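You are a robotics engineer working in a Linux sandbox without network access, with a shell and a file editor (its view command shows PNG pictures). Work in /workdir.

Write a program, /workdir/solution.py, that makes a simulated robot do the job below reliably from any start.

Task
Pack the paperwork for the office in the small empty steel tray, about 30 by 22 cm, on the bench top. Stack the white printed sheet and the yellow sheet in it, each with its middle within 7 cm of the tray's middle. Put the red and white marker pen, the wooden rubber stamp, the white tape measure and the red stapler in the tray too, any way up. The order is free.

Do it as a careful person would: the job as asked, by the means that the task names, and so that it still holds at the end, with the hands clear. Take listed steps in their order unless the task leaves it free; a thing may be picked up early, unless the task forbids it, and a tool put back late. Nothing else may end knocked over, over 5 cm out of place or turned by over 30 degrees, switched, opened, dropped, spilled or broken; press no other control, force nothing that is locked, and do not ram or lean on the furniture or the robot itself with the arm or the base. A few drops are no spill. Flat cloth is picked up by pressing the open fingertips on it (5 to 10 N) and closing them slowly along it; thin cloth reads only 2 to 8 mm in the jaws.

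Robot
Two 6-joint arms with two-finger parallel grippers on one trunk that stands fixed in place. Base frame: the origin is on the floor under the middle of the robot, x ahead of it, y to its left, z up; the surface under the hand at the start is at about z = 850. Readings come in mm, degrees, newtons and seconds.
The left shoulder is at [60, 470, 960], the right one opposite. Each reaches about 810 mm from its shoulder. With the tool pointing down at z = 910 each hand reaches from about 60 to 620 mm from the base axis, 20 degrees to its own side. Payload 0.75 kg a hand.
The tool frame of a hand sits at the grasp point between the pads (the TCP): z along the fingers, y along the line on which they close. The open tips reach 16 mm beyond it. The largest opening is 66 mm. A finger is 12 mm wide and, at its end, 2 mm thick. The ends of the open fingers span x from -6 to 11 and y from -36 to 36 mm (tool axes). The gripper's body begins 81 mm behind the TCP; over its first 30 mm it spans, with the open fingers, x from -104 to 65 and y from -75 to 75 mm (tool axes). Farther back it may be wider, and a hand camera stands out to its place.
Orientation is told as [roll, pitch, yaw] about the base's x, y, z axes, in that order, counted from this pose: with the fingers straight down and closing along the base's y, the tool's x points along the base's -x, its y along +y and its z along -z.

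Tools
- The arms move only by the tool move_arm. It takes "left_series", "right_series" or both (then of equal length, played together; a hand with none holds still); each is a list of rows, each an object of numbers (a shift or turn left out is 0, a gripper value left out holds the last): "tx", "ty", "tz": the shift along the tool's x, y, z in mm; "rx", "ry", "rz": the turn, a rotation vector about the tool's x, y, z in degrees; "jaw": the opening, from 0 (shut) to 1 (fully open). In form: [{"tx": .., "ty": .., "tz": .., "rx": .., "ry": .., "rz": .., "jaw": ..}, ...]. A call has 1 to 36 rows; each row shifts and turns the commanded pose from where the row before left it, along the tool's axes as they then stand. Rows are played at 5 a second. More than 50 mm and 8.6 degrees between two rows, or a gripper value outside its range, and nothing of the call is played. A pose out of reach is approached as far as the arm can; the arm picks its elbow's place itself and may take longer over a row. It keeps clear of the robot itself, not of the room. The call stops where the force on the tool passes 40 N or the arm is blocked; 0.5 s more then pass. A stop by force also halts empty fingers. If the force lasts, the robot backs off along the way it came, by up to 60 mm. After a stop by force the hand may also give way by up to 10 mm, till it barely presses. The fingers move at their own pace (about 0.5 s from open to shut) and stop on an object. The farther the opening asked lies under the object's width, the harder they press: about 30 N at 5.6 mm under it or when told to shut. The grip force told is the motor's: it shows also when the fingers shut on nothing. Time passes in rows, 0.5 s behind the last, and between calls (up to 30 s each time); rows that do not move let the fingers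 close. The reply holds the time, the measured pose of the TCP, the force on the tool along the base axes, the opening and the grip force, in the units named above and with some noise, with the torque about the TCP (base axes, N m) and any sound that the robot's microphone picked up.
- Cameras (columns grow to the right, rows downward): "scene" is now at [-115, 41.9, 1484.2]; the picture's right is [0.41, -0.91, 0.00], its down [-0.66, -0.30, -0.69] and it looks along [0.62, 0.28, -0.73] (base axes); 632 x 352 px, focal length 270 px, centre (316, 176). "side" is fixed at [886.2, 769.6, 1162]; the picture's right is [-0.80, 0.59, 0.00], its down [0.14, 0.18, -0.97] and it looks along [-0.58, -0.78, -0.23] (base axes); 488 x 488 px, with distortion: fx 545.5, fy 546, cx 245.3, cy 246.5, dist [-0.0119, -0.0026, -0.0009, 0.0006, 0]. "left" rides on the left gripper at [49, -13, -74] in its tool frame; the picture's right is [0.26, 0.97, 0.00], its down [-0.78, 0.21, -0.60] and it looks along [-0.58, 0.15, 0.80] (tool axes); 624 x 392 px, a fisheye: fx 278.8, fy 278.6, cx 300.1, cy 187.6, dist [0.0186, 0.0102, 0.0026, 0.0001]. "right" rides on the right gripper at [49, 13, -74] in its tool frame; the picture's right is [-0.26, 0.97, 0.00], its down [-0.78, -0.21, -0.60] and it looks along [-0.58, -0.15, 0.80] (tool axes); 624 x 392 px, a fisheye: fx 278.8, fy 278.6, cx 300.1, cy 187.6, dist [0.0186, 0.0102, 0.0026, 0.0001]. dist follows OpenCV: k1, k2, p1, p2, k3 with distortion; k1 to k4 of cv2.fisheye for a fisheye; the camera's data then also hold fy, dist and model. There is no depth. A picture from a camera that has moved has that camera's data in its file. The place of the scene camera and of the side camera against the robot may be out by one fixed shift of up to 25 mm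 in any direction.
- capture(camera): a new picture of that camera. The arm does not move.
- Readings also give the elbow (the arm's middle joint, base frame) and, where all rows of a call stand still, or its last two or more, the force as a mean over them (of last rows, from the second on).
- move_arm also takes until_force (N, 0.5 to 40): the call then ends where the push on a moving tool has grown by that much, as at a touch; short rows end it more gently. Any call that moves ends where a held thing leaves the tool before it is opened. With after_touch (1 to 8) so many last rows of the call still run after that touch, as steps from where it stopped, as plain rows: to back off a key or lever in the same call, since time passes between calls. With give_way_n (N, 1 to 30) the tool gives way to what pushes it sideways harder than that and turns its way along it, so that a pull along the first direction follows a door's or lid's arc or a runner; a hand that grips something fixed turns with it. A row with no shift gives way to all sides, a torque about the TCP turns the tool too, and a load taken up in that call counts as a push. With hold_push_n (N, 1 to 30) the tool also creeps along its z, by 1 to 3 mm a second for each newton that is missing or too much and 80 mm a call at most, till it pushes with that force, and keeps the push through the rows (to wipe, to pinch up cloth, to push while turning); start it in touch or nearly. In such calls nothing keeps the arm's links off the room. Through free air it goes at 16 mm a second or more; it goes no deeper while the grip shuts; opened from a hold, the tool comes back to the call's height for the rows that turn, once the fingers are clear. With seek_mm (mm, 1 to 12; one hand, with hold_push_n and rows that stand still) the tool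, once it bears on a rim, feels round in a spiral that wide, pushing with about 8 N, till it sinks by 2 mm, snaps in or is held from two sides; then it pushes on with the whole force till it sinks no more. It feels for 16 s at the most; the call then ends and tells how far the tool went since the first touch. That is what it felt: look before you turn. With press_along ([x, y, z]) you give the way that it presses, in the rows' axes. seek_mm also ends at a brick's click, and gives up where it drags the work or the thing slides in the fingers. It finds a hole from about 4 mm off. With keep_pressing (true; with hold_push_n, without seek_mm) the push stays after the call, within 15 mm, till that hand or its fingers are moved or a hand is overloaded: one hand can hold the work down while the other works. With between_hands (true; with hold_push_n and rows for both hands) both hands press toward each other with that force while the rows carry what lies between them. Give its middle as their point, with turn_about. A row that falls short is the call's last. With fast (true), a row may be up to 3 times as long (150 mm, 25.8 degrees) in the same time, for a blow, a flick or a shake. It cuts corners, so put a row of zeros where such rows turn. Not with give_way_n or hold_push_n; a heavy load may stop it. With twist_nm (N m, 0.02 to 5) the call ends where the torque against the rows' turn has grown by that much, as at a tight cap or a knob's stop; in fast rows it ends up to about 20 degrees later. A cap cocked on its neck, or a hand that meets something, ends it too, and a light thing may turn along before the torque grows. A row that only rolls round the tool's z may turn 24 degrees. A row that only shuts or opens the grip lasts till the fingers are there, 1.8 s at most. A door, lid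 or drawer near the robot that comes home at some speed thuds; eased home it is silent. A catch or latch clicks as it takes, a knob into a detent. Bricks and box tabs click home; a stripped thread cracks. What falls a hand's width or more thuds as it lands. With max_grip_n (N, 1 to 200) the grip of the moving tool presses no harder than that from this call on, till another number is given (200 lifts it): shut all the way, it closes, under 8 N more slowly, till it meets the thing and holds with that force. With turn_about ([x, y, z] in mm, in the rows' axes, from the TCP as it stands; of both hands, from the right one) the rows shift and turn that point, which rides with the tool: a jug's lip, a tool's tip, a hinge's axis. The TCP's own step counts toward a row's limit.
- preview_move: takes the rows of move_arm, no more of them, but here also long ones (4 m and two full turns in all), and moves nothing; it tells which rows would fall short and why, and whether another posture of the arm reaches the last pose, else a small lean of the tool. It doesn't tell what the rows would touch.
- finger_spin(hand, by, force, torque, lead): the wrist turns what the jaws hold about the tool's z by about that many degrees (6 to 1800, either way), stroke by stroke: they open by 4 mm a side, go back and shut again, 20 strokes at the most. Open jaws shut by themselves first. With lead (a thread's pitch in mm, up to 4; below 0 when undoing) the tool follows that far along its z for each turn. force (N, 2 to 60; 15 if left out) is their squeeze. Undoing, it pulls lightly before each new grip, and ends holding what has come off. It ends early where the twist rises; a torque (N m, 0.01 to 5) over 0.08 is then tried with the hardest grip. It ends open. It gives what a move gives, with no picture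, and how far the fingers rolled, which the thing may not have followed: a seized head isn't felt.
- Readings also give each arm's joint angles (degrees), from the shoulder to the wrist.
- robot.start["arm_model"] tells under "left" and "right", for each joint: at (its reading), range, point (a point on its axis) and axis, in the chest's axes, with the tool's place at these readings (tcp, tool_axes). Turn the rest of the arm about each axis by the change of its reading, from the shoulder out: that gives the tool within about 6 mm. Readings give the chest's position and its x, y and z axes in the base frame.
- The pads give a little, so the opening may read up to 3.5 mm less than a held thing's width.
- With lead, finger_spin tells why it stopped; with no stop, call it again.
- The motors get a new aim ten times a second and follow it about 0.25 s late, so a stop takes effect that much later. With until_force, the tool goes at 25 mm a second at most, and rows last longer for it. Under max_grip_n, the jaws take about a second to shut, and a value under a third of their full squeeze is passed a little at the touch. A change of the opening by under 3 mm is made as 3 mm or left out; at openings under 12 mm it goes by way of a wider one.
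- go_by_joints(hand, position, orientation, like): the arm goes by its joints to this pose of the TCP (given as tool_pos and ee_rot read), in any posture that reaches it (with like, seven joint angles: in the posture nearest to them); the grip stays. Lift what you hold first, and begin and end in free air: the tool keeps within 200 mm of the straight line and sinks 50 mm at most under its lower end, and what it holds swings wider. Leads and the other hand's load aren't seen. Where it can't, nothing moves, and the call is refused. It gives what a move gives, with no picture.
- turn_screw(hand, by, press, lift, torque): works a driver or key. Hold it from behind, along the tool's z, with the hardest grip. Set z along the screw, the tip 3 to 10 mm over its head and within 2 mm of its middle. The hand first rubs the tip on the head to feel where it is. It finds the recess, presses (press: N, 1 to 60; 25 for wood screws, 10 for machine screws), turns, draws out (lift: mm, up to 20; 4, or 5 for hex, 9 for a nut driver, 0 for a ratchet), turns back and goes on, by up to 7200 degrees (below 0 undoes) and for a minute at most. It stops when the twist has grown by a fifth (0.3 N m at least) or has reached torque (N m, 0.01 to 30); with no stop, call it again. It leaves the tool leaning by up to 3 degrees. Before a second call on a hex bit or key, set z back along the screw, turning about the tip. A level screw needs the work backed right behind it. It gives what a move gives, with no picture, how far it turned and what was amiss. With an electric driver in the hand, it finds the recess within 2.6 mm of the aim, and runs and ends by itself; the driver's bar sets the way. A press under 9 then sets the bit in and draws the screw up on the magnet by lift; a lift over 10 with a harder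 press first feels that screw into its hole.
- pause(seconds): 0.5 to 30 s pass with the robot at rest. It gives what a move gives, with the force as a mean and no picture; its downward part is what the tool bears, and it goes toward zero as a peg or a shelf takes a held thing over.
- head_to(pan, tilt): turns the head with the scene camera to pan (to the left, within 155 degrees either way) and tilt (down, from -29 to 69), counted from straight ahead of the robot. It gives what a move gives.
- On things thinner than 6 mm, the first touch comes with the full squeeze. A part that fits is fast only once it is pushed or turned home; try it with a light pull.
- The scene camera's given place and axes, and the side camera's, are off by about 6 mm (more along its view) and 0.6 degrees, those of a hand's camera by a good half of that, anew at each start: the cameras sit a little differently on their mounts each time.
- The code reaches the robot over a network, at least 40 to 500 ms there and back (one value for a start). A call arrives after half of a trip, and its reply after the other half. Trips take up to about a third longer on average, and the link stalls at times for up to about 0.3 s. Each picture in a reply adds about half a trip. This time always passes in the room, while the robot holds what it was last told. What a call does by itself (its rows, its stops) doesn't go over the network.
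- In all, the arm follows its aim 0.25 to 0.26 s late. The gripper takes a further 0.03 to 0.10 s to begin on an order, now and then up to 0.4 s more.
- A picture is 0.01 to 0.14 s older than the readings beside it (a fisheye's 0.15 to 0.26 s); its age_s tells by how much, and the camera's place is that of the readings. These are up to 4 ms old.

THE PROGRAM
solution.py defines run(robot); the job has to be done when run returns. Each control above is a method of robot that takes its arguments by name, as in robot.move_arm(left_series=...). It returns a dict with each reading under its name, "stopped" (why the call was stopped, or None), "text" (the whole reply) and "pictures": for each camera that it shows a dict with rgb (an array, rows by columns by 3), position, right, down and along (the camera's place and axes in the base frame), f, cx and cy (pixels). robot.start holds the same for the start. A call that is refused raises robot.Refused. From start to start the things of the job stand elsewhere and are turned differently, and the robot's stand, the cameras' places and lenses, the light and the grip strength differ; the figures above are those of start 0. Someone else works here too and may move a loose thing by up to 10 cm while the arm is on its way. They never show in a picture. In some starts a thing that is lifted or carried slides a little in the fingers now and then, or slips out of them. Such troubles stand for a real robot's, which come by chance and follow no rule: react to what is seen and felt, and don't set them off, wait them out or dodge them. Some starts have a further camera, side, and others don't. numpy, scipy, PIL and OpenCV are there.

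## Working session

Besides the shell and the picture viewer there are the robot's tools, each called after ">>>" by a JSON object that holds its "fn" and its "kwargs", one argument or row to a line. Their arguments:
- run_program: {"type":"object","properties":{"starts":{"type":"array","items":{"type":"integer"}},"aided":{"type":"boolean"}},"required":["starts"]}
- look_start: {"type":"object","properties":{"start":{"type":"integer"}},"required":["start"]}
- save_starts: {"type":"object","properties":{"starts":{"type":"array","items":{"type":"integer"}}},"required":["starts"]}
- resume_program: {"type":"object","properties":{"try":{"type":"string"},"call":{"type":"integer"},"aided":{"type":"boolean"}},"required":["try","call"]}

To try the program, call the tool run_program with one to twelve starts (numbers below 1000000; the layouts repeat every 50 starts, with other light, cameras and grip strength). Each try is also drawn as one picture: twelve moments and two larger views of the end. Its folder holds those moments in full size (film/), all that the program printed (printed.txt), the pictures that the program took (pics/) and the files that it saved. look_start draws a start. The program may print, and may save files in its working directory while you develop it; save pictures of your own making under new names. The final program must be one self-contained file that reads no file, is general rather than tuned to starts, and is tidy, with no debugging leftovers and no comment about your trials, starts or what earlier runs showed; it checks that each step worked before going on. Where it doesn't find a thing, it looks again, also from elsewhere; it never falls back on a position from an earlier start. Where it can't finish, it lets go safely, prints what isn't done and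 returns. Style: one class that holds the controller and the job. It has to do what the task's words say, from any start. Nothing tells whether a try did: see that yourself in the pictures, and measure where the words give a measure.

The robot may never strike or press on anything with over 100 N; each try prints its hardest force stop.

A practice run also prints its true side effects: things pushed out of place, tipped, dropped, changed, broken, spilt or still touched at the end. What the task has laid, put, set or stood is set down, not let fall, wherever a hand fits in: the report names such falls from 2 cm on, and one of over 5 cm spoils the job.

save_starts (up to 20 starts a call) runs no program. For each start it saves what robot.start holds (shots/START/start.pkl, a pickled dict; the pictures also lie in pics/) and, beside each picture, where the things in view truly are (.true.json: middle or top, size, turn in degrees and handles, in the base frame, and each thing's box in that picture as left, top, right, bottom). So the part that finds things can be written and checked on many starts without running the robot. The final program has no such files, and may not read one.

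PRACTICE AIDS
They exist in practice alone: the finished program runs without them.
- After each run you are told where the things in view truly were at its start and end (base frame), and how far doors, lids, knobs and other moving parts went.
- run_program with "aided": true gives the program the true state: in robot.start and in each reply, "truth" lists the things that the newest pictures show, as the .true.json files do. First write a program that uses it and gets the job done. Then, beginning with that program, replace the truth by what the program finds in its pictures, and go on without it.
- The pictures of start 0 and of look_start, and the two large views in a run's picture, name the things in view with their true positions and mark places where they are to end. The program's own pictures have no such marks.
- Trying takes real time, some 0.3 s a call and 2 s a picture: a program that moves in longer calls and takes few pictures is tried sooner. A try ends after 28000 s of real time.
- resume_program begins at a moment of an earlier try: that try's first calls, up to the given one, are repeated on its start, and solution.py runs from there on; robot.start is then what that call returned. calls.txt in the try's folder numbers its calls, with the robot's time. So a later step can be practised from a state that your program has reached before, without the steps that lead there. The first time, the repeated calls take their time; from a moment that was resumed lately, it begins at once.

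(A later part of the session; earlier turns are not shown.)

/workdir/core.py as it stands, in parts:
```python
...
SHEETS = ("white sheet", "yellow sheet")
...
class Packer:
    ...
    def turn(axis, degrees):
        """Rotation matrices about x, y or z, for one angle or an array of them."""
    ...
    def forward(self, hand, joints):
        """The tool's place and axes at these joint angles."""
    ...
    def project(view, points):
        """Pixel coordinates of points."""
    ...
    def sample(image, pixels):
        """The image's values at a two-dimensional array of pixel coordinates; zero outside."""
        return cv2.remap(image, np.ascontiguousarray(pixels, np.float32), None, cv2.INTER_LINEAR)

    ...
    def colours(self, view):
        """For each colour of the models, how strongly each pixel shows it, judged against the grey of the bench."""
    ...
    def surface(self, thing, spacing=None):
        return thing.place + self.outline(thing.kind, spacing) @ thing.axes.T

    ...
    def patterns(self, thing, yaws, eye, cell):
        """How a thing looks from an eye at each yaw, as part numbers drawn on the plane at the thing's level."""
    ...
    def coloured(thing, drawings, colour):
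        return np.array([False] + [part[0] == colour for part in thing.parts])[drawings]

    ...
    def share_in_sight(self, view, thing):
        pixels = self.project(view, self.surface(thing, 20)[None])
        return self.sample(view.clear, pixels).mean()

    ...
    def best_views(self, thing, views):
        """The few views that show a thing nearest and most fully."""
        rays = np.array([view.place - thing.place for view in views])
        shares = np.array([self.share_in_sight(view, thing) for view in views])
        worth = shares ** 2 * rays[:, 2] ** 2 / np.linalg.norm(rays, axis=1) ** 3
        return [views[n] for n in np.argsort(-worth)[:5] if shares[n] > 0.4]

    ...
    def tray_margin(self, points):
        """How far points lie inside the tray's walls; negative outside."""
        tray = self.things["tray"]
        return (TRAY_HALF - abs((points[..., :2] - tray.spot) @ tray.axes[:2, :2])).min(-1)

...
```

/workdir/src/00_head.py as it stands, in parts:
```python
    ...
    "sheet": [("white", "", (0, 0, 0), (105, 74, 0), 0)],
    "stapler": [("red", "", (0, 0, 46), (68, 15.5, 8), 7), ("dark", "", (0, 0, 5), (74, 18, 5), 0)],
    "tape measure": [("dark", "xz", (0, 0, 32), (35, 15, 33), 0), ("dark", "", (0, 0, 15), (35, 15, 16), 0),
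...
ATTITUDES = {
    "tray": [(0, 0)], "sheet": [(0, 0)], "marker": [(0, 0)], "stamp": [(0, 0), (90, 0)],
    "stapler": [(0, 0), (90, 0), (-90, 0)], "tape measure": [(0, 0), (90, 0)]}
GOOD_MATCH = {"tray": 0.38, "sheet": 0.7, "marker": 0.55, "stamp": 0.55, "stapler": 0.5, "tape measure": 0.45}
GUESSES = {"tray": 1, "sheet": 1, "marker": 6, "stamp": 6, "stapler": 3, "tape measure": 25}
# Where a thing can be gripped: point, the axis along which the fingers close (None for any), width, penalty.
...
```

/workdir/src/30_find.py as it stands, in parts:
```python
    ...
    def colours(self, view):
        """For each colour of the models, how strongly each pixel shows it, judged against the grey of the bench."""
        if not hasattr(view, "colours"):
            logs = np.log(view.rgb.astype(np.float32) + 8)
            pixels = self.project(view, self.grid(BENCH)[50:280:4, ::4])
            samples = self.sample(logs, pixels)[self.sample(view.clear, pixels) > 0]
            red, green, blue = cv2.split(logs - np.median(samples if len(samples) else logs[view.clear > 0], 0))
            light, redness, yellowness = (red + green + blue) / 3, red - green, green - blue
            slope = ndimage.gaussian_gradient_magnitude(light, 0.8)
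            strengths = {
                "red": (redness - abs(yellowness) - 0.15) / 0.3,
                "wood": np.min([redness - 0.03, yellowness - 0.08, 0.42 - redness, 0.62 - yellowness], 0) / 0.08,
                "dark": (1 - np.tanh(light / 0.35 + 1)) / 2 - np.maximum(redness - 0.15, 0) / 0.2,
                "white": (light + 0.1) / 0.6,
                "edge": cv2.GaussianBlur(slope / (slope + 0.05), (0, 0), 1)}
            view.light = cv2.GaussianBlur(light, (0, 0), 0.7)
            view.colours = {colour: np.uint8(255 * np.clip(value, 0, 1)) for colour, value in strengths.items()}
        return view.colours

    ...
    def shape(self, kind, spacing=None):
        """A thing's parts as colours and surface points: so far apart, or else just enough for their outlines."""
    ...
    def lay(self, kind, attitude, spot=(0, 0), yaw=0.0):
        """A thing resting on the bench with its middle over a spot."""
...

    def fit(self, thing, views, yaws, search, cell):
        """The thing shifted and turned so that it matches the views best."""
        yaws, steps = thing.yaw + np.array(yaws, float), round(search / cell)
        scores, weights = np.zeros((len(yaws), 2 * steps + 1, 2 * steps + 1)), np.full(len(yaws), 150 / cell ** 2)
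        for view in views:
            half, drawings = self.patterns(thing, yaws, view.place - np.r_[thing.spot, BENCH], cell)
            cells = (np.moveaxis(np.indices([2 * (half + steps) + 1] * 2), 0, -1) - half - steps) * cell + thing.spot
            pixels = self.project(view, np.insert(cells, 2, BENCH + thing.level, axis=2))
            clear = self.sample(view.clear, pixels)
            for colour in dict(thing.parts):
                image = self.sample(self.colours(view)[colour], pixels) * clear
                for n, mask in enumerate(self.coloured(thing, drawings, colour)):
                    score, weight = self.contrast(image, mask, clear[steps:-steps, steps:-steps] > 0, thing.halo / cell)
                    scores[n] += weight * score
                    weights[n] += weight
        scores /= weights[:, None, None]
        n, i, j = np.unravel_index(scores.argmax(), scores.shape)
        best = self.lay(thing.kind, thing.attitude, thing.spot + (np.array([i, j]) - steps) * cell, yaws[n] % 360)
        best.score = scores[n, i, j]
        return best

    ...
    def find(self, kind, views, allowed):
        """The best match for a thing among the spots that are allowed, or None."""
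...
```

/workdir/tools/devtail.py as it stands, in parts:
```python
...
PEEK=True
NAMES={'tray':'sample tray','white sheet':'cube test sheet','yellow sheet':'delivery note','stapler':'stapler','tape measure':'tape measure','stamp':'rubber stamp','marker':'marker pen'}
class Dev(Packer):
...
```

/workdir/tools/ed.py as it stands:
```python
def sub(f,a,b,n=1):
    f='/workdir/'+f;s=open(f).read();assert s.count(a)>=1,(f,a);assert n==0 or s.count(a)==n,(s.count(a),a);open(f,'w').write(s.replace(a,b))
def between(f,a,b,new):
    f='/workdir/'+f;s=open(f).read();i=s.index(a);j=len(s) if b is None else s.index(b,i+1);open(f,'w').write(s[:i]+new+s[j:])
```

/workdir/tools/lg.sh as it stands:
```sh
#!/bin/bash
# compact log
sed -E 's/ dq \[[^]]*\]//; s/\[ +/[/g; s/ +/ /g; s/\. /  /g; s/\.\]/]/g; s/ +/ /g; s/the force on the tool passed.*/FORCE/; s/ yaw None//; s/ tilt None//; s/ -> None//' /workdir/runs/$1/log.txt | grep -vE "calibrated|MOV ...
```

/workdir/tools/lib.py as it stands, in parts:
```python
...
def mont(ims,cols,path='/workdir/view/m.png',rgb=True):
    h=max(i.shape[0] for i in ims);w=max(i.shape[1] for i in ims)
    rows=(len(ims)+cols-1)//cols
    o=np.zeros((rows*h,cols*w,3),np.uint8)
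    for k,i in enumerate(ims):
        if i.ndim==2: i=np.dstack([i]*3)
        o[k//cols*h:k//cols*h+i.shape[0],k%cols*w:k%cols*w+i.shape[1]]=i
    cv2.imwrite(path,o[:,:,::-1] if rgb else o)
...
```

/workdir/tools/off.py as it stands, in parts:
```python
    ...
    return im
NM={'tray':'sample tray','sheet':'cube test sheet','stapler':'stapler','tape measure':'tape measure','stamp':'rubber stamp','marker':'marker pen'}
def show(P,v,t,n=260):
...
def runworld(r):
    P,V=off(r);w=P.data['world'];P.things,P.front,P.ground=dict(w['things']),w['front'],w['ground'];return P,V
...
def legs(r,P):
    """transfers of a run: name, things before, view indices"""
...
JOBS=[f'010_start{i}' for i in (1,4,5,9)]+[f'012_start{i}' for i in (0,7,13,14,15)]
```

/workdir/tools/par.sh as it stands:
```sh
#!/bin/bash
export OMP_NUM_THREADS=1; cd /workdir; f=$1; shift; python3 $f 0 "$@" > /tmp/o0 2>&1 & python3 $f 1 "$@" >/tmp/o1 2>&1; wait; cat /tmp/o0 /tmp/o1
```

View /workdir/view/m.png

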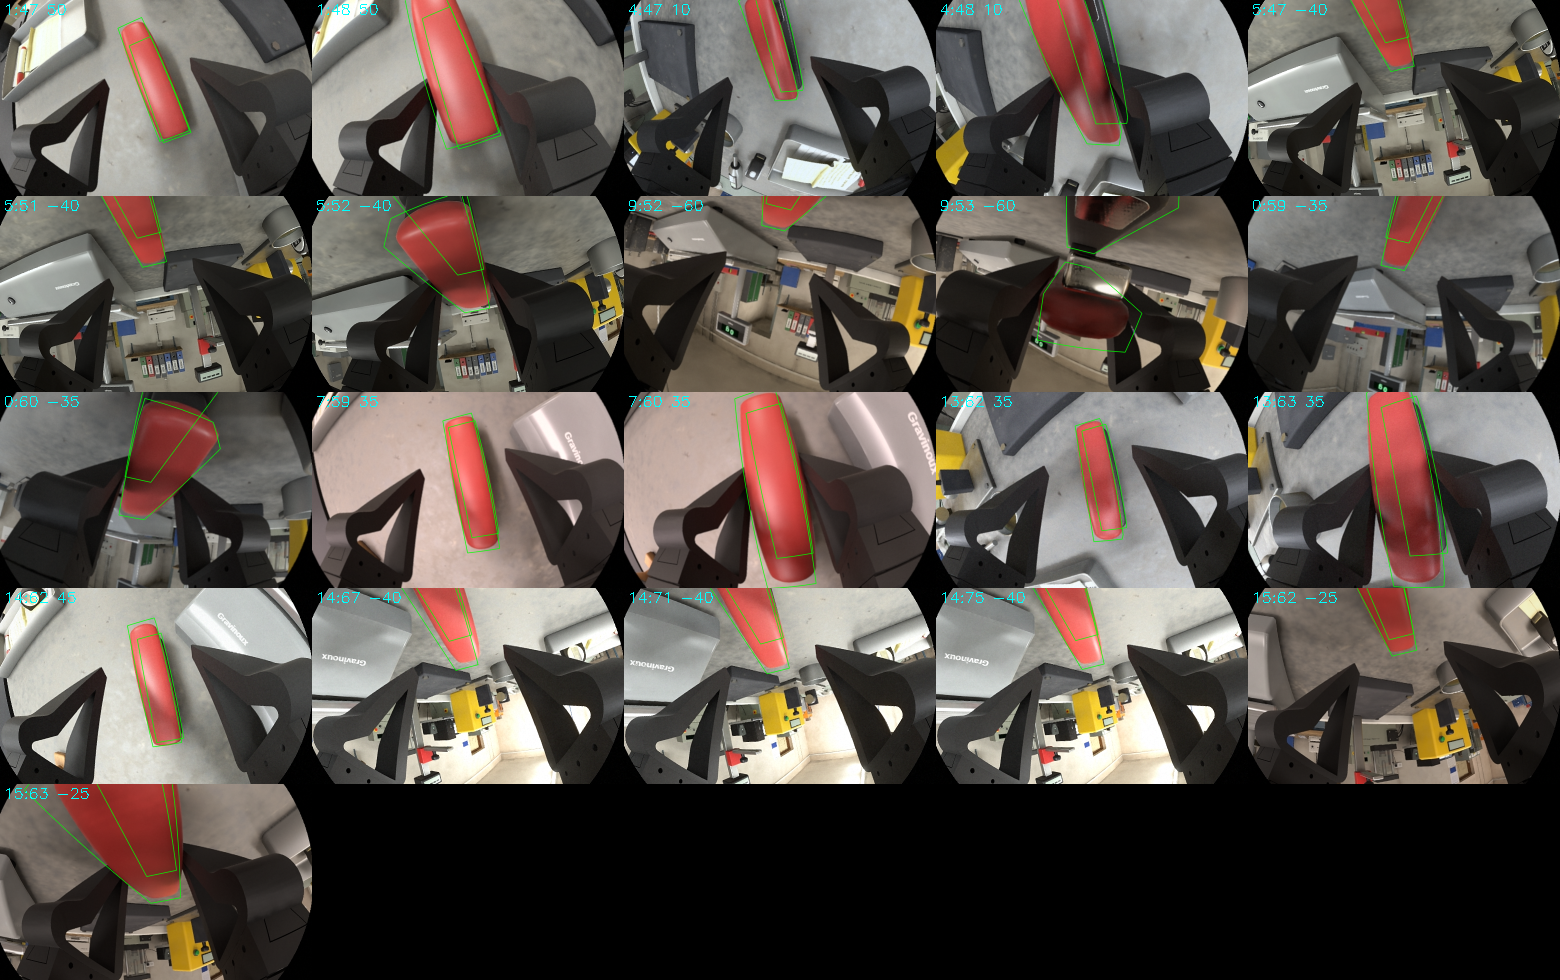

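```bash
cd /workdir && python3 - <<'E'
import sys; sys.path.insert(0,'tools')
from ed import *
f='src/30_find.py'
sub(f,'''    def fit(self, thing, views, yaws, search, cell):
        """The thing shifted and turned so that it matches the views best."""''','''    def fit(self, thing, views, yaws, search, cell, leash=np.inf):
        """The thing shifted and turned so that it matches the views best; a shift by the leash costs a full score."""''')
sub(f,'''        scores /= weights[:, None, None]
''','''        scores /= weights[:, None, None]
        scores -= (((np.indices(scores.shape[1:]) - steps) * cell / leash) ** 2).sum(0)
''')
E
cat > /tmp/a.py <<'E'
import sys; sys.path.insert(0,'tools')
from off import *
cv2.setNumThreads(1)
for r in JOBS[int(sys.argv[1])::2]:
    P,V=runworld(r)
    for g in legs(r,P):
        if g.name in SHEETS: continue
        t=g.things[g.name];o=f'{g.name[:5]} {r[9:]:>2} {g.pitch:3d}'
        for i in (g.hover,g.grasp):
            if i is None: continue
            o+=f' |h{V[i].place[2]-850-t.level:3.0f}'
            for d in ((0,0),(30,0),(-30,0),(0,20)):
                u=P.lay(t.kind,t.attitude,t.spot+t.axes[:2,:2]@d,t.yaw)
                m=P.fit(u,[V[i]],np.degrees(1/t.radius)*np.arange(-6,7,2),16,1.5,50)
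                o+=f' {m.score:.2f}/{np.linalg.norm(m.spot-u.spot):2.0f}'+(f'/{(m.yaw-u.yaw+90)%180-90:2.0f}' if d==(0,0) else '')
        print(o)
E
tools/par.sh /tmp/a.py | sort
```

```text
marke  0  40 |h166 0.82/ 2/ 0 0.44/11 0.44/13 0.63/21 |h 96 0.77/ 0/-3 0.40/ 5 0.46/22 0.58/19
marke  1  30 |h168 0.80/ 0/ 0 0.43/23 0.44/14 0.63/20 |h100 0.68/ 0/ 0 0.35/ 2 0.57/ 3 0.51/19
marke  4  10 |h160 0.73/ 0/ 0 0.47/ 7 0.39/14 0.57/18 |h 94 0.71/ 0/ 2 0.10/ 3 0.54/16 0.53/15
marke  5 -25 |h128 0.83/ 2/ 0 0.45/ 8 0.43/15 0.55/17 |h 55 0.68/ 0/-2 0.05/17 0.56/ 4 0.60/17
marke  7  25 |h166 0.79/ 0/ 0 0.40/14 0.45/13 0.65/20 |h 99 0.74/ 0/ 0 0.24/ 0 0.47/20 0.53/17
marke  9 -20 |h127 0.81/ 0/ 0 0.46/11 0.43/22 0.68/18 |h 56 0.52/ 0/-2 0.05/10 0.51/ 0 0.43/18
marke 13   0 |h148 0.80/ 2/ 0 0.44/18 0.46/12 0.54/20 |h 81 0.60/ 3/ 3 0.34/17 0.45/ 5 0.35/20
marke 14 -30 |h112 0.81/ 3/ 0 0.46/11 0.48/ 6 0.53/20 |h 48 0.73/ 2/-5 0.31/ 6 0.41/ 8 0.49/18
marke 15  15 |h156 0.69/ 2/-2 0.41/10 0.36/ 9 0.54/19 |h 89 0.63/ 2/ 3 0.22/ 2 0.51/11 0.57/14
stamp  0 -15 |h181 0.81/ 3/ 7 0.19/18 0.08/17 0.45/17 |h111 0.75/ 2/ 7 0.20/16 0.15/17 0.40/17
stamp  1 -35 |h153 0.82/ 0/-10 0.08/17 -0.08/11 0.31/11 |h 84 0.62/ 2/-10 0.11/10 0.13/ 5 0.56/15
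stamp  4 -35 |h155 0.84/ 2/ 7 -0.11/17 0.04/17 0.42/ 4 |h 87 0.64/ 3/-3 0.16/23 0.16/11 0.52/17
stamp  5 -40 |h114 0.82/ 2/-10 0.01/19 -0.09/13 0.38/17 |h 76 0.56/ 6/ 7 0.05/20 0.01/ 4 0.55/12
stamp  7 -35 |h155 0.82/ 2/10 -0.14/10 0.01/17 0.36/ 3 |h 87 0.61/ 2/-3 0.12/10 0.14/ 9 0.52/15
stamp  9 -25 |h158 0.86/ 2/ 0 0.38/12 0.31/11 0.27/21 |h 93 0.83/ 0/ 0 0.33/10 0.34/ 8 0.34/20
stamp 13 -20 |h175 0.85/ 0/-3 0.25/20 0.17/15 0.39/20 |h106 0.82/ 0/ 0 0.23/ 9 0.06/20 0.49/19
stamp 14 -35 |h151 0.81/ 3/ 3 0.24/14 -0.10/17 0.25/22 |h 83 0.60/ 2/-7 0.27/ 8 -0.07/12 0.49/18
stamp 15 -30 |h158 0.84/ 2/ 3 0.06/18 0.19/12 0.27/17 |h 91 0.77/ 2/ 7 0.14/23 0.17/20 0.17/17
stapl  0 -35 |h 91 0.79/ 4/ 2 0.77/ 0 0.61/ 2 0.65/20 |h 23 0.54/ 3/ 5 0.50/ 3 0.42/13 0.42/17
stapl  1  50 |h129 0.81/ 0/ 2 0.63/ 6 0.51/ 8 0.56/17 |h 69 0.71/ 3/ 0 0.66/ 4 0.59/ 4 0.64/15
stapl  4  10 |h145 0.85/ 2/-2 0.65/15 0.76/ 3 0.71/18 |h 71 0.79/ 0/ 2 0.60/11 0.67/ 2 0.62/18
stapl  5 -40 |h 81 0.79/ 4/ 0 0.76/ 2 0.60/ 3 0.58/17 |h 21 0.54/ 2/-5 0.50/ 3 0.45/11 0.54/10
stapl  5 -40 |h 82 0.76/ 2/ 2 0.75/ 2 0.59/ 2 0.53/18
stapl  7  35 |h127 0.80/ 2/ 0 0.62/ 6 0.57/ 7 0.58/20 |h 79 0.73/ 2/-2 0.59/ 5 0.52/18 0.50/18
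stapl  9 -60 |h 51 0.79/ 0/ 2 0.61/ 2 0.74/13 0.52/19 |h-16 0.00/ 0/-5 0.00/ 0 0.00/ 0 0.00/ 0
stapl 13  35 |h144 0.85/ 0/ 0 0.66/ 8 0.61/ 8 0.68/18 |h 73 0.68/ 0/ 3 0.65/ 3 0.53/18 0.50/12
stapl 14  45 |h137 0.80/ 2/ 0 0.63/ 8 0.54/ 8 0.64/19
stapl 14 -40 |h 68 0.74/ 3/ 0 0.77/ 8 0.58/ 8 0.51/18
stapl 14 -40 |h 72 0.70/ 5/ 0 0.76/11 0.56/ 6 0.41/22
stapl 14 -40 |h 73 0.74/ 2/ 0 0.78/ 8 0.59/ 7 0.53/17
stapl 15 -25 |h101 0.82/ 0/-2 0.66/ 0 0.70/ 3 0.67/20 |h 37 0.68/ 0/-3 0.44/13 0.72/ 0 0.56/15
tape   0  15 |h143 0.69/ 2/ 0 0.26/10 0.25/ 4 0.38/16 |h 75 0.61/ 0/-6 0.11/13 0.06/16 0.19/15
tape   1   0 |h130 0.65/ 2/ 0 0.28/ 6 0.34/23 0.45/19 |h 59 0.71/ 2/-6 0.19/14 0.21/22 0.25/19
tape   4 -20 |h117 0.63/ 2/ 3 0.35/11 0.46/ 8 0.31/12 |h 46 0.50/ 6/ 0 0.28/17 0.27/ 2 0.24/ 8
tape   5 -55 |h 68 0.66/ 4/-3 0.29/ 2 0.01/11 0.46/21 |h  2 0.06/ 0/-9 0.09/ 2 0.03/ 2 0.06/ 2
tape   7   0 |h134 0.70/ 0/ 0 0.30/18 0.28/14 0.43/18 |h 64 0.66/ 0/ 0 0.32/17 0.20/ 6 0.42/16
tape   9 -10 |h127 0.75/ 2/ 0 0.45/20 0.40/ 8 0.49/20 |h 54 0.57/ 2/ 3 0.30/14 0.27/ 5 0.33/15
tape  13  -5 |h126 0.72/ 0/ 0 0.30/ 3 0.34/20 0.51/20 |h 55 0.68/ 0/-3 0.25/ 8 0.21/20 0.28/15
tape  14  35 |h142 0.68/ 2/ 3 0.26/18 0.23/12 0.38/16 |h 73 0.58/ 3/ 6 0.27/ 3 0.15/12 0.30/18
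tape  15 -35 |h 90 0.41/ 5/ 0 0.17/ 8 0.21/ 2 0.31/17 |h 21 0.23/ 0/-6 0.27/ 6 0.26/ 5 0.27/ 8
```

```bash
cd /workdir && cat > /tmp/a.py <<'E'
import sys; sys.path.insert(0,'tools')
from off import *
cv2.setNumThreads(1)
for r in JOBS[int(sys.argv[1])::2]:
    P,V=runworld(r);T=P.things['tray'];o=f'{r[9:]:>2}';o2='   ';o3='   '
    for g in legs(r,P):
        if g.over is None: continue
        for i in (g.over,g.over+1):
            if V[i].camera=='side': continue
            m=P.fit(T,[V[i]],[0],120,3,600)
            s=f' |{g.name[:5]} {V[i].camera[0]} {P.share_in_sight(V[i],T):.1f} {m.score:.2f}/{np.linalg.norm(m.spot-T.spot):2.0f}'
            if i==g.over: o+=s
            else: o2+=s
        if g.name not in SHEETS:
            t=g.things[g.name];o3+=f' |{g.name[:5]} h{V[g.grasp].place[2]-850-t.level:.0f}'
            for d in (0,50,-50):
                u=P.lay(t.kind,t.attitude,t.spot+t.axes[:2,0]*d,t.yaw)
                m=P.fit(u,[V[g.grasp]],[0],60,2,250);o3+=f' {np.linalg.norm(m.spot-u.spot):2.0f}'
    print(o);print(o3)
    if o2.strip(): print(o2)
E
tools/par.sh /tmp/a.py
```

```text
 1 |white l 0.4 0.51/ 0 |yello l 0.4 0.57/ 0 |marke r 0.2 0.36/ 0 |stapl r 0.6 0.48/ 0 |tape  l 0.4 0.58/ 0 |stamp r 0.5 0.42/ 4
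    |marke h100  0 51  2 |stapl h69  4 24 40 |tape  h59  3 47 46 |stamp h84  0 49 54
 5 |white l 0.6 0.36/ 0 |yello l 0.4 0.42/ 0 |marke r 0.4 0.43/ 4 |stapl r 0.5 0.33/ 0 |tape  l 0.4 0.35/66 |stamp r 0.6 0.39/ 3
    |marke h55  2 54  9 |stapl h21  2 10 50 |tape  h2  2 12 14 |stamp h76 11 60 49
 0 |white l 0.5 0.51/ 0 |yello l 0.4 0.50/ 0 |tape  l 0.3 0.60/ 0 |marke r 0.3 0.46/ 0 |stapl l 0.4 0.29/ 3 |stamp l 0.3 0.41/ 3
    |tape  h75  0 29 48 |marke h96  3 24 50 |stapl h23 73  6 38 |stamp h111  3 52 54
13 |white r 0.4 0.39/ 6 |yello l 0.5 0.48/ 0 |tape  l 0.3 0.34/ 0 |marke r 0.2 0.42/ 4 |stapl r 0.3 0.37/ 3 |stamp r 0.3 0.31/ 0
    |tape  h55  2 68 45 |marke h81  2 39 31 |stapl h73  2  0 39 |stamp h106  0 43 52
15 |white r 0.4 0.41/ 0 |yello l 0.4 0.34/ 0 |tape  l 0.3 0.27/ 4 |marke r 0.2 0.44/ 4 |stapl r 0.4 0.44/ 4 |stamp r 0.3 0.37/ 4
    |tape  h21 37 26 58 |marke h89  4  6 32 |stapl h37  2 48  0 |stamp h91  2 62 37
 4 |white r 0.5 0.39/24 |yello l 0.4 0.43/ 0 |marke r 0.2 0.46/ 3 |stapl r 0.4 0.54/ 0 |tape  l 0.3 0.38/ 0 |stamp r 0.4 0.31/ 7
    |marke h94  3 24 37 |stapl h71  0 38  4 |tape  h46  6 48 61 |stamp h87  6 53 61
 9 |white l 0.5 0.43/ 0 |yello l 0.4 0.39/ 0 |marke r 0.4 0.48/ 4 |stapl l 0.4 0.30/ 6 |tape  l 0.3 0.41/ 4 |stamp r 0.6 0.48/ 3
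    |marke h56  2  0  2 |stapl h-16  0  0  0 |tape  h54  3 50 57 |stamp h93  2 71 38
 7 |white l 0.6 0.37/ 3 |yello l 0.4 0.23/39 |tape  l 0.3 0.42/ 0 |marke r 0.1 0.51/ 0 |stapl r 0.5 0.39/ 0 |stamp r 0.4 0.48/ 0
    |tape  h64  0 33 55 |marke h99  0 22 44 |stapl h79  2 50 41 |stamp h87  3 57 56
14 |white l 0.4 0.56/ 0 |yello l 0.4 0.57/ 0 |tape  l 0.4 0.51/ 0 |marke r 0.3 0.39/ 9 |stamp r 0.5 0.39/ 3
    |tape  h73  2 37 59 |marke h48  4 55 39 |stamp h83  3 39 68
```

```bash
cd /workdir && tools/lg.sh 012_start15 220 | grep -A12 "PLAN tape" | head -16; grep -h "!!" runs/01[02]_start*/log.txt | sed -E 's/.*move_arm//; s/row [0-9]+//; s/[0-9.]+ mm/N mm/' | sort | uniq -c | cut -c1-330; sed -n 133,135p runs/012_start15/calls.txt | cut -c1-250
```

```text
[124 291s v46] PLAN tape measure left [-35 16 0] 4.78 5.64 True [455.54 144.76] -0.88
[126 300s v47] confirm tape measure [685 174] yaw 287 att 0 score 0.47 | truth d [0 -1] z 883.0 yaw -75.0 tilt 1 shift [6 -5]
[129 307s v47] at grasp left at [682.4 174.3 896.9] err [-1.2 -0.1 -1.4] [0.3 0.3 -0.3] F [-21.8, 8.3, 1.8] w 65.9 0.1
[131 311s v47] held True left at [684.7 173.5 899 ] err [1.1 -0.9 0.7] [0 -0.5 -0.2] F [-0.7, -1.1, 3.9] w 33.3 21.2
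 !! call 133 move_arm {'stopped': 'stopped in row 6 (left hand): FORCE
[133 314s v48] off left at [666.2 180 910.2] err [0 0 0] [0 0 0] F [-28.3, 11.5, -3.5] w 32.0 18.2
[134 316s v48] off left at [656.5 179.6 940.4] err [-2.9 5.5 -23.9] [1.6 1.9 0.4] F [4.3, -0.9, -10.4] w 31.8 18.1
[134 316s v48] lifted True left at [656.5 179.6 940.4] err [0 0 0] [0 0 0] F [4.3, -0.9, -10.4] w 31.8 18.1
[136 319s v49] carried True left at [438.1 137.8 974 ] err [2.2 -2.3 6.7] [-0.6 -1.4 0.1] F [15.1, -13.6, -2.5] w 31.8 18.5
[140 394s v51] down True left at [454.2 143.9 906.7] err [0.1 -1.3 5.4] [-0.7 -0.3 -0 ] F [-2.7, 1.7, 7.5] w 31.8 18.0
[144 400s v52] confirm tape measure [462 138] yaw 289 att 0 score 0.65 | truth d [1 -4] z 888.0 yaw -73.0 tilt 0 shift [6 -7]
[144 400s v52] PLAN marker right [15 0 0] 0.25 1.69 True [316.16 87.23] 39.74
[147 412s v53] confirm marker [558 -307] yaw 66 att 0 score 0.71 | truth d [-3 5] z 859.0 yaw 66.0 tilt 0 shift [-1 -1]
      5  {'stopped': 'stopped in  (left hand): the force on the tool passed its limit at 40 N (the readings are from after the stop); the commanded pose is now the measured one'}
      5  {'stopped': 'stopped in  (left hand): the held thing left the tool; the commanded pose is now the measured one'}
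      5  {'stopped': 'stopped in  (right hand): the force on the tool passed its limit at 40 N (the readings are from after the stop); the commanded pose is now the measured one'}
133 313.5 s move_arm
134 315.6 s move_arm
135 316.0 s capture
```

```bash
cd /workdir && cat > /tmp/a.py <<'E'
import sys; sys.path.insert(0,'tools')
from off import *
cv2.setNumThreads(1);rng=np.random.default_rng(0)
for r in JOBS[int(sys.argv[1])::2]:
    P,V=runworld(r);T=P.things['tray'];o=f'{r[9:]:>2}'
    for g in legs(r,P):
        if g.over is None: continue
        f=lambda t:P.fit(t,[V[g.over]],np.degrees(1/t.radius)*np.arange(-6,7,2),16,1.5,50)
        m=f(T);o+=f' | {m.score:.2f}/{np.linalg.norm(m.spot-T.spot):.0f} '
        for k in range(3):
            a=rng.uniform(0,7);u=P.lay('tray',(0,0),T.spot+rng.uniform(40,100)*np.array([np.cos(a),np.sin(a)]),T.yaw);m=f(u)
            o+=f' {m.score*(np.linalg.norm(m.spot-u.spot)<12):.2f}'.replace('0.','.')
    print(o)
    o='    yellow'
    for n in SHEETS:
        t=P.things[n];o+=' |'
        for v in P.best_views(t,V[:29]):
            px=P.project(v,P.surface(t,10)[None]);c=np.log(P.sample(v.rgb,px)[P.sample(v.clear,px)>0]+8.)
            o+=f' {np.mean(c[:,1]-c[:,2]):.2f}'
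    print(o)
E
tools/par.sh /tmp/a.py
```

```text
 1 | 0.60/2  .00 .00 .02 | 0.62/0  .00 .04 .26 | 0.48/2  .00 .41 .30 | 0.51/0  .19 .23 .26 | 0.61/2  .00 .08 .23 | 0.48/3  .16 .02 -.00
    yellow | 0.00 0.02 0.02 0.02 0.01 | 0.20 0.23 0.23 0.21 0.19
 5 | 0.43/2  .04 -.01 .00 | 0.51/2  .27 .05 .21 | 0.49/3  .00 .03 .00 | 0.36/2  .06 .21 .14 | 0.35/3  .06 -.01 .00 | 0.41/3  .00 -.00 .02
    yellow | 0.03 0.01 0.01 0.01 0.01 | 0.23 0.20 0.24 0.22 0.27
 0 | 0.53/0  .05 .08 -.01 | 0.57/2  .12 .08 .01 | 0.61/0  .09 -.00 .23 | 0.53/0  .12 .18 .02 | 0.34/2  .05 .21 .00 | 0.45/2  .00 .00 .28
    yellow | 0.00 -0.01 -0.01 0.03 0.00 | 0.20 0.20 0.18 0.20 0.22
13 | 0.41/3  -.03 .00 .00 | 0.57/2  .00 .00 .00 | 0.42/2  .00 .00 .07 | 0.48/2  .32 .00 -.01 | 0.42/2  -.00 .08 -.00 | 0.43/0  .06 .19 .00
    yellow | -0.01 -0.00 -0.01 -0.01 -0.00 | 0.03 0.01 0.02 0.02 0.02
15 | 0.50/2  .09 .18 .06 | 0.42/3  .05 .15 .23 | 0.30/4  .05 .05 -.03 | 0.57/0  .06 .00 .09 | 0.49/2  -.01 .04 .21 | 0.45/2  .00 .23 .00
    yellow | 0.03 0.01 0.04 0.01 0.01 | 0.09 0.13 0.20 0.18 0.16
 4 | 0.42/0  .21 .00 .12 | 0.49/2  .00 .03 .20 | 0.49/2  -.00 .00 .21 | 0.60/2  .02 .26 .11 | 0.38/0  .00 .00 .12 | 0.31/6  .00 .07 .00
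    yellow | -0.03 -0.02 -0.04 0.00 0.01 | 0.07 0.04 0.14 0.08 0.15
 9 | 0.47/0  .08 -.00 .00 | 0.42/0  .00 .00 .14 | 0.52/4  .00 .14 .32 | 0.32/4  -.04 .22 .16 | 0.49/4  .26 .22 .21 | 0.50/2  .08 .14 .00
    yellow | 0.01 0.02 -0.01 0.00 0.02 | 0.17 0.22 0.15 0.20 0.20
 7 | 0.43/2  -.01 .08 .00 | 0.29/6  .23 -.00 .06 | 0.47/0  .00 .06 .00 | 0.57/3  .26 .30 .24 | 0.44/2  .22 .00 .00 | 0.52/2  .13 -.02 .29
    yellow | 0.03 0.02 0.02 0.01 0.00 | 0.05 0.02 0.16 0.13 0.04
14 | 0.61/2  .10 .00 .00 | 0.61/2  .16 .00 .00 | 0.58/2  .00 .14 .00 | 0.39/8  .24 .00 .16 | 0.42/0  .14 .03 .15
    yellow | 0.01 0.01 0.01 0.02 0.00 | 0.07 0.11 0.19 0.13 0.12
```

```bash
cd /workdir && for s in 14:stapler 3:stapler 6:marker; do tools/lg.sh 012_start${s%:*} 170 | grep -A6 -m1 "PLAN ${s#*:}"; done; python3 - <<'E'
import sys; sys.path.insert(0,'tools')
from off import *
P,V=runworld('012_start14')
for m in P.data['moves']:
    if 160<=m[0]<=172: print(m[0],m[1],m[2],P.forward(m[1],m[5])[0].round())
E
sed -n 162,172p runs/012_start14/calls.txt; ls runs | tail -20 | tr '\n' ' '
```

```text
[173 328s v61] PLAN stapler right [45 0 0] 2.25 4.14 True [361 186] 10.49
[176 341s v62] confirm stapler [590 -208] yaw 245 att 0 score 0.81 | truth d [-3 -8] z 866.0 yaw -115.0 tilt 0 shift [-1 -5]
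 >> call 177 MOVED stapler [593.0, -200.0, 866.0] -> [622.0, -126.0, 866.0] yaw -115.0 -> -115.0 tilt 0
[179 346s v62] at grasp right at [584.5 -217.8 890.4] err [-1.1 -0.5 -1.7] [-0.2 -0.1 0.1] F [-1.7, 0.3, 4.2] w 62.8 0.2
[181 349s v62] held False right at [585.4 -218.4 890.9] err [-0.2 -1.1 -1.2] [-0 -0.1 -0.2] F [3.2, 0.9, 4.3] w 0.0 25.9
[191 365s v66] spot stapler [620 -134] yaw 244 att 0 score 0.73 | truth d [-2 -8] z 866.0 yaw -115.0 tilt 0
[191 365s v66] PLAN stapler right [-40 0 0] 2.83 4.69 True [347 186] 26.24
[170 312s v61] PLAN stapler right [-35 0 0] 1.36 3.56 True [358.08 139.85] -274.95
[173 326s v62] confirm stapler [522 -137] yaw 350 att 0 score 0.78 | truth d [-1 4] z 866.0 yaw -10.0 tilt 0 shift [0 0]
 >> call 174 MOVED stapler [523.0, -141.0, 866.0] -> [430.0, -151.0, 866.0] yaw -10.0 -> -13.0 tilt 0
[176 331s v62] at grasp right at [527.1 -138.1 896 ] err [1 -0.4 0.1] [-0.1 0.1 -0.4] F [2.4, 2.2, 5.4] w 65.5 0.1
[178 333s v62] held False right at [526.9 -139 892.1] err [0.8 -1.2 -3.8] [-0.2 0 -0.4] F [3.3, 4.0, 4.3] w 0.0 23.5
[188 350s v66] spot stapler [432 -148] yaw 347 att 0 score 0.83 | truth d [2 3] z 866.0 yaw -13.0 tilt 0
[188 350s v66] PLAN stapler right [-35 0 0] 1.36 3.67 True [358.08 139.85] -271.94
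[143 281s v52] PLAN marker right [-20 0 0] 0.44 2.3 True [314.15 119.62] -269.69
 >> call 144 MOVED marker pen [524.0, -263.0, 859.0] -> [495.0, -270.0, 859.0] yaw -30.0 -> -34.0 tilt 9
 >> call 145 MOVED marker pen [495.0, -270.0, 859.0] -> [448.0, -282.0, 859.0] yaw -34.0 -> -45.0 tilt 18
160 right 5 [294. 161. 882.]
161 right 3 [295. 160. 879.]
162 right 8 [295. 158. 954.]
163 right 1 [295. 158. 957.]
165 right 7 [ 298.  160. 1119.]
166 right 6 [282. 128. 964.]
167 right 22 [ 355. -508. 1090.]
168 left 12 [ 296.  204. 1047.]
170 left 20 [ 252.  216. 1052.]
172 left 20 [ 255.  173. 1049.]
162 305.4 s move_arm
163 306.3 s move_arm
164 306.4 s capture
165 308.4 s move_arm
166 310.2 s move_arm
167 315.2 s move_arm
168 318.2 s move_arm
169 318.2 s capture
170 322.8 s move_arm
171 322.9 s capture
172 327.5 s move_arm
008_start4 008_start5 009_start5 010_start1 010_start4 010_start5 010_start9 011_start9 012_start0 012_start10 012_start11 012_start12 012_start13 012_start14 012_start15 012_start2 012_start3 012_start6 012_start7 012_start8 
```

```bash
cd /workdir && cat > /tmp/a.py <<'E'
import sys; sys.path.insert(0,'tools')
from off import *
cv2.setNumThreads(1)
def stray(P,t,v):
    # length along the main part's middle line over which picture and model disagree
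    half,d=P.patterns(t,np.array([t.yaw]),v.place-np.r_[t.spot,850],1.0)
    s=np.arange(-t.radius-50,t.radius+50)[:,None]*P.turn('z',t.yaw)[:2,0]
    col=t.parts[0][0]
    exp=P.sample(np.uint8(P.coloured(t,d,col)[0]),(s+half)[None,:,::-1])[0]>0
    px=P.project(v,np.insert(s+t.spot,2,850+t.level,axis=1)[None])
    return int((((P.sample(P.colours(v)[col],px)[0]>100)!=exp)&(P.sample(v.clear,px)[0]>0)).sum())
for r in JOBS[int(sys.argv[1])::2]:
    P,V=runworld(r)
    for g in legs(r,P):
        if g.name in ('stamp','yellow sheet','tape measure'): continue
        t=g.things[g.name];o=f'{g.name[:5]} {r[9:]:>2} {g.pitch:3d}'
        for i in (g.hover,g.grasp):
            if i is None or g.name in SHEETS and i==g.grasp: continue
            o+=f' |h{V[i].place[2]-850-t.level:3.0f}'
            for d in ((0,0),(50,0),(-50,0)):
                u=P.lay(t.kind,t.attitude,t.spot+t.axes[:2,:2]@d,t.yaw)
                m=P.fit(u,[V[i]],[0],70,2,500)
                o+=f' {np.linalg.norm(m.spot-u.spot):2.0f}/{stray(P,u,V[i]):<3d}'
        print(o)
E
tools/par.sh /tmp/a.py | sort
```

```text
marke  0  40 |h166  2/5   52/115 54/111 |h 96  3/2   47/50  50/68 
marke  1  30 |h168  0/5   51/118 50/107 |h100  0/2   51/13   2/34 
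marke  4  10 |h160  0/8   51/67  53/111 |h 94  3/1   24/38  37/50 
marke  5 -25 |h128  3/3   51/120 51/94  |h 55  2/8   54/25   9/34 
marke  7  25 |h166  0/4   53/89  52/113 |h 99  0/1   22/42  44/61 
marke  9 -20 |h127  0/4   50/116 53/93  |h 56  2/0    0/22   2/27 
marke 13   0 |h148  2/3   52/113 53/95  |h 81  2/0   39/13  31/31 
marke 14 -30 |h112  4/6   48/35  54/88  |h 48  4/4   55/68  39/42 
marke 15  15 |h156  0/12  53/75  50/108 |h 89  4/3    6/32  32/47 
stapl  0 -35 |h 91  8/9   45/47  64/68  |h 23 73/74  58/96  38/49 
stapl  1  50 |h129  0/3   48/98  44/101 |h 69  4/0   24/44  40/40 
stapl  4  10 |h145  0/1   43/91  46/46  |h 71  0/26  38/100  4/27 
stapl  5 -40 |h 81  6/7   46/47  52/64  |h 21 70/93  58/106 50/70 
stapl  5 -40 |h 82 12/11  40/45  64/69 
stapl  7  35 |h127  3/5   48/83  54/102 |h 79  2/9   50/55  41/47 
stapl  9 -60 |h 51  0/7   23/50  32/36  |h-16  0/93   0/93   0/93 
stapl 13  35 |h144  0/1   48/96  48/101 |h 73  2/6    0/50  40/45 
stapl 14  45 |h137  6/5   49/94  48/105
stapl 14 -40 |h 68 13/19  37/38  56/98 
stapl 14 -40 |h 72  9/21  35/35  43/98 
stapl 14 -40 |h 73 16/18  35/38  63/93 
stapl 15 -25 |h101  0/6   10/51  38/41  |h 37  2/12  52/80   0/29 
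white  0 -10 |h234  0/25  48/171 50/101
white  1  10 |h253  0/11  50/155 50/107
white  4  25 |h254  0/5   48/92   0/2  
white  5  35 |h253  3/0   14/3   46/43 
white  7  25 |h260  3/17  52/69  46/38 
white  9  25 |h258  0/2   50/143 50/102
white 13 -15 |h229  0/2   48/48  53/53 
white 14  10 |h251  2/32  48/108 52/122
white 15  25 |h249  2/7   48/33   4/8  
```

```bash
cd /workdir && cat > /tmp/a.py <<'E'
import sys; sys.path.insert(0,'tools')
from off import *
cv2.setNumThreads(1)
def slid(self,thing,view):
    colour=thing.parts[0][0]
    seen=self.colours(view)[colour]>100;E=[]
    for shift in range(-60,61,10):
        mask=np.zeros_like(view.clear)
        for c,points in self.shape(thing.kind,10):
            if c==colour: cv2.fillConvexPoly(mask,cv2.convexHull(np.int32(self.project(view,thing.place+(points+(shift,0,0))@thing.axes.T))),1)
        E.append(((mask!=seen)*view.clear).sum()/1000)
    return E
for r in JOBS[int(sys.argv[1])::2]:
    P,V=runworld(r)
    for g in legs(r,P):
        if g.name not in ('stapler','marker','tape measure') or not g.grasp: continue
        t=g.things[g.name];E=slid(P,t,V[g.grasp])
        print(f'{g.name[:5]} {r[9:]:>2} {g.pitch:3d} {np.argmin(E)*10-60:3d}',' '.join(f'{e:2.0f}' for e in E))
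E
tools/par.sh /tmp/a.py | sort
```

```text
marke  0  40  10  5  6  6  5  5  4  2  2  3  3  4  5  5
marke  1  30 -10  5  3  2  1  0  0  1  2  2  2  1  1  1
marke  4  10   0  6  7  6  5  4  3  1  3  4  5  6  6  6
marke  5 -25   0 10  8  7  6  6  5  3  7  8  8  7  6  6
marke  7  25   0  6  7  7  5  4  2  1  2  3  4  5  5  6
marke  9 -20   0  7  5  3  1  1  1  0  3  4  4  3  2  1
marke 13   0  10  8  6  4  2  2  1  1  1  2  2  2  2  2
marke 14 -30   0  9  9  8  7  6  5  4  8  9 10 11 13 10
marke 15  15   0  7  9  7  6  4  3  2  3  4  6  6  6  6
stapl  0 -35   0 20 19 18 15 12  8  3  8 13 15 16 18 19
stapl  1  50   0 15 14 13 11  9  7  4  7 10 13 14 15 16
stapl  4  10   0  9  7  6  5  4  2  2  3  5  9 13 17 21
stapl  5 -40   0 19 17 16 13 10  6  6 12 16 18 19 20 21
stapl  7  35  10 15 13 10  8  6  4  4  4  6  9 13 16 19
stapl  9 -60  10 21 20 20 20 19 14 10  8  9 10 11 12 12
stapl 13  35  20 18 16 13 11  9  7  6  5  5  6 10 12 15
stapl 15 -25 -30  7  5  5  5  5  6  8  6 10 19 26 30 33
tape   0  15   0 69 67 65 62 61 60 57 61 65 68 70 71 71
tape   1   0   0 28 27 27 27 26 23 20 20 24 27 27 26 25
tape   4 -20 -40 52 48 46 47 48 49 51 54 58 61 64 66 68
tape   5 -55  20 41 40 37 31 26 22 18 16 14 17 21 24 26
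tape   7   0   0 39 36 34 31 28 22 18 22 26 29 32 34 36
tape   9 -10   0 44 41 39 35 32 27 23 27 30 33 35 36 38
tape  13  -5   0 26 26 26 25 23 22 20 24 30 34 36 36 36
tape  14  35   0 37 35 33 32 29 26 23 24 29 32 36 40 43
tape  15 -35 -50 36 34 36 39 43 46 49 52 55 58 60 62 64
```

```bash
cd /workdir && python3 - <<'E'
import sys; sys.path.insert(0,'tools')
from ed import *
f='src/30_find.py'
sub(f,'''            strengths = {
''','''            view.light, view.tint = cv2.GaussianBlur(light, (0, 0), 0.7), cv2.blur(yellowness, (3, 3))
            strokes = cv2.morphologyEx(view.light, cv2.MORPH_BLACKHAT, np.ones((5, 5)))
            strokes *= view.light + strokes > 0.15
            disc = cv2.getStructuringElement(cv2.MORPH_ELLIPSE, (25, 25))
            strengths = {
                "ink": cv2.morphologyEx(cv2.morphologyEx(strokes, cv2.MORPH_CLOSE, disc), cv2.MORPH_OPEN, disc) / 0.02 - 0.8,
''')
sub(f,'''            view.light = cv2.GaussianBlur(light, (0, 0), 0.7)
''','')
f='src/00_head.py'
sub(f,'''    "stapler": [("red"''','''    "print": [("ink", "", (0, 0, 10), (88, 60, 0), 0)],
    "stapler": [("red"''')
sub(f,'''"sheet": [(0, 0)], ''','''"sheet": [(0, 0)], "print": [(0, 0)], ''')
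sub(f,'''"sheet": 0.7, ''','''"sheet": 0.7, "print": 0.4, ''')
sub(f,'''"sheet": 1, ''','''"sheet": 1, "print": 1, ''')
E
cat > /tmp/a.py <<'E'
import sys; sys.path.insert(0,'tools')
from off import *
ims=[]
for r in JOBS:
    P,V=runworld(r);T=P.things['tray']
    g=np.stack(np.meshgrid(np.arange(-170,170,2),np.arange(-130,130,2),[8]),-1)[:,:,0]
    pts=T.place+g@T.axes.T;o=f'{r[9:]:>2}'
    for g in legs(r,P):
        if g.name not in SHEETS: continue
        v=V[g.after];px=P.project(v,pts);cl=P.sample(v.clear,px)
        ims.append(P.sample(v.rgb,px));ims.append((P.sample(P.colours(v)['ink'],px)*cl+60*(1-cl))[...,None].repeat(3,2))
        c=v.truth['cube test sheet' if g.name[0]=='w' else 'delivery note']['centre'][:2]
        for vs in ([v],)+((V[g.after:g.after+4],) if r>'012' else ()):
            m=P.find('print',vs,lambda s:np.linalg.norm(s-T.spot,axis=-1)<170)
            o+=f' |{m.score:.2f} {(m.spot-c).round()} {(m.yaw-T.yaw+90)%180-90:.0f}' if m else ' |None'
    m=P.find('print',V[:29],lambda s:P.tray_margin(s)>20)
    print(o,' empty',m and round(m.score,2))
mont(ims,8)
E
python3 /tmp/a.py
```

```text
 1 |0.58 [-3.  2.] 24 |0.57 [ -5. -26.] 21  empty 0.0
 4 |0.82 [-4. -4.] 0 |0.58 [-12. -38.] -14  empty 0.03
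 5 |0.66 [-6. -7.] 8 |0.64 [  4. -11.] 7  empty NoneTraceback (most recent call last):
  File "/tmp/a.py", line 10, in <module>
    v=V[g.after];px=P.project(v,pts);cl=P.sample(v.clear,px)
      ~^^^^^^^^^
TypeError: list indices must be integers or slices, not NoneType
```

View /workdir/view/m.png

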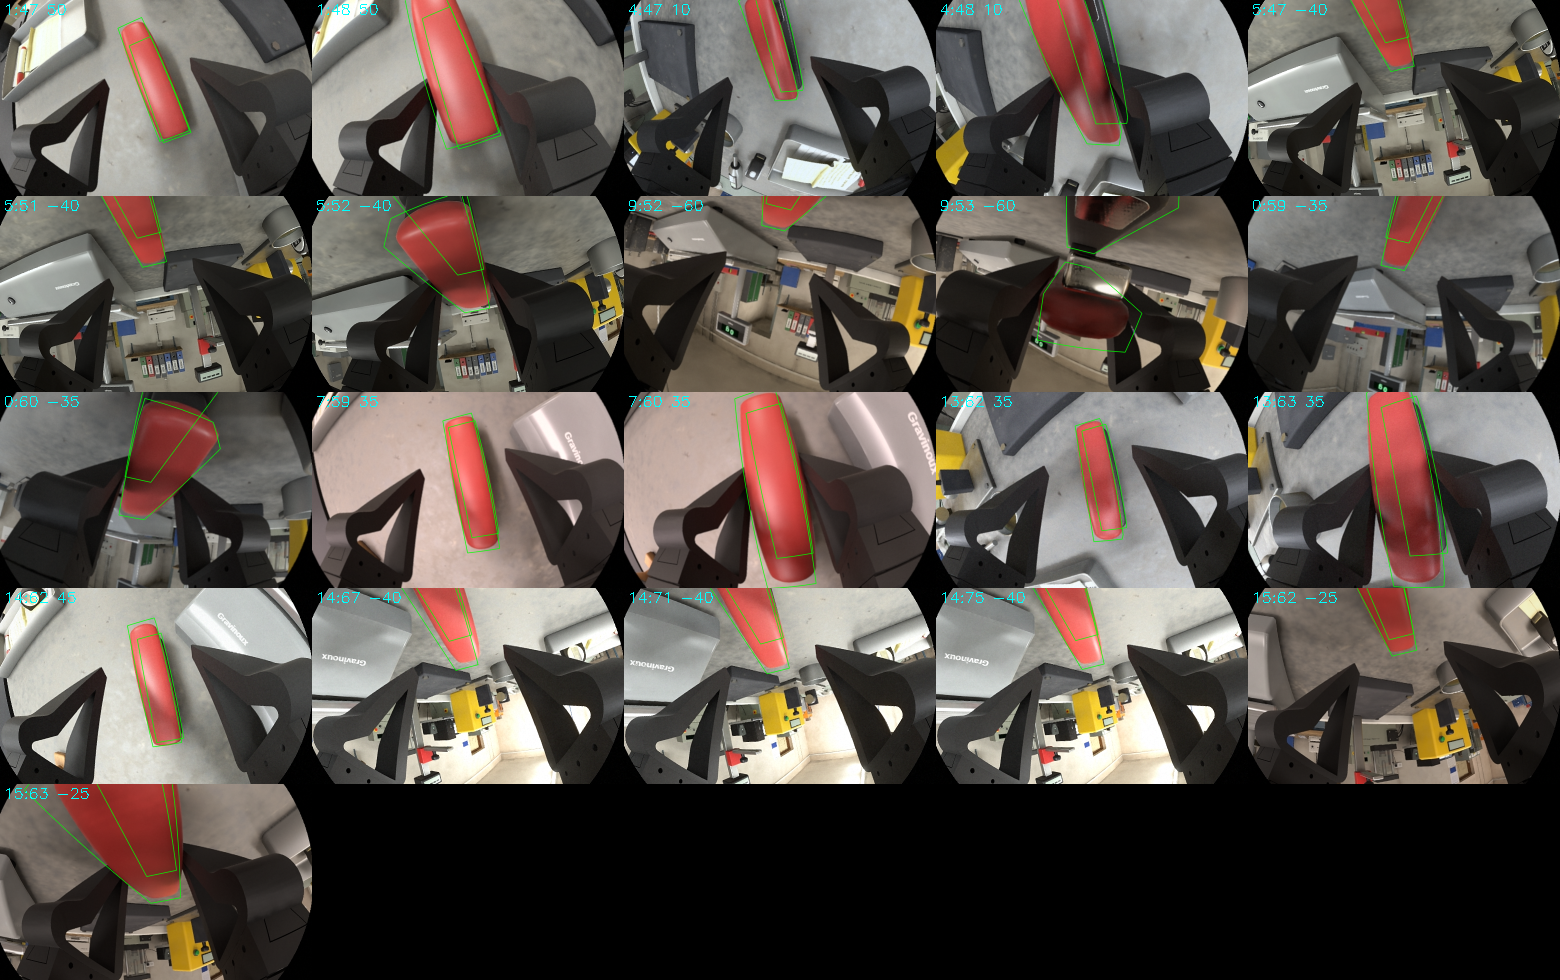

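```bash
cd /workdir && sed -i 's/if g.name not in SHEETS: continue/if g.name not in SHEETS or not g.after: continue/' /tmp/a.py && python3 /tmp/a.py
```

```text
 1 |0.58 [-3.  2.] 24 |0.57 [ -5. -26.] 21  empty 0.0
 4 |0.82 [-4. -4.] 0 |0.58 [-12. -38.] -14  empty 0.03
 5 |0.66 [-6. -7.] 8 |0.64 [  4. -11.] 7  empty None
 9 |0.61 [7. 8.] -10 |0.51 [ -6. -26.] 16  empty None
 0 |0.67 [8. 3.] -4 |0.65 [ 8. -2.] -3 |0.53 [  4. -10.] 12 |0.55 [  2. -10.] 15  empty None
 7 |0.69 [-6. 10.] 17 |0.58 [-2. 11.] -6 |0.55 [-25.  -1.] 46 |0.58 [-23.  -4.] 22  empty None
13 |0.75 [14. 15.] -8 |0.57 [12.  6.] -7 |0.66 [  7. -12.] 15 |0.53 [ -2. -11.] 25  empty 0.06
14 |0.66 [7. 4.] 1 |0.47 [ 3. 12.] -11 |0.63 [  1. -11.] 4 |0.61 [-2. -5.] 8  empty None
15 |0.75 [-5.  2.] 7 |0.67 [-4. -3.] 7 |0.56 [-15. -31.] -11 |0.42 [-25. -31.] 5  empty 0.01
```

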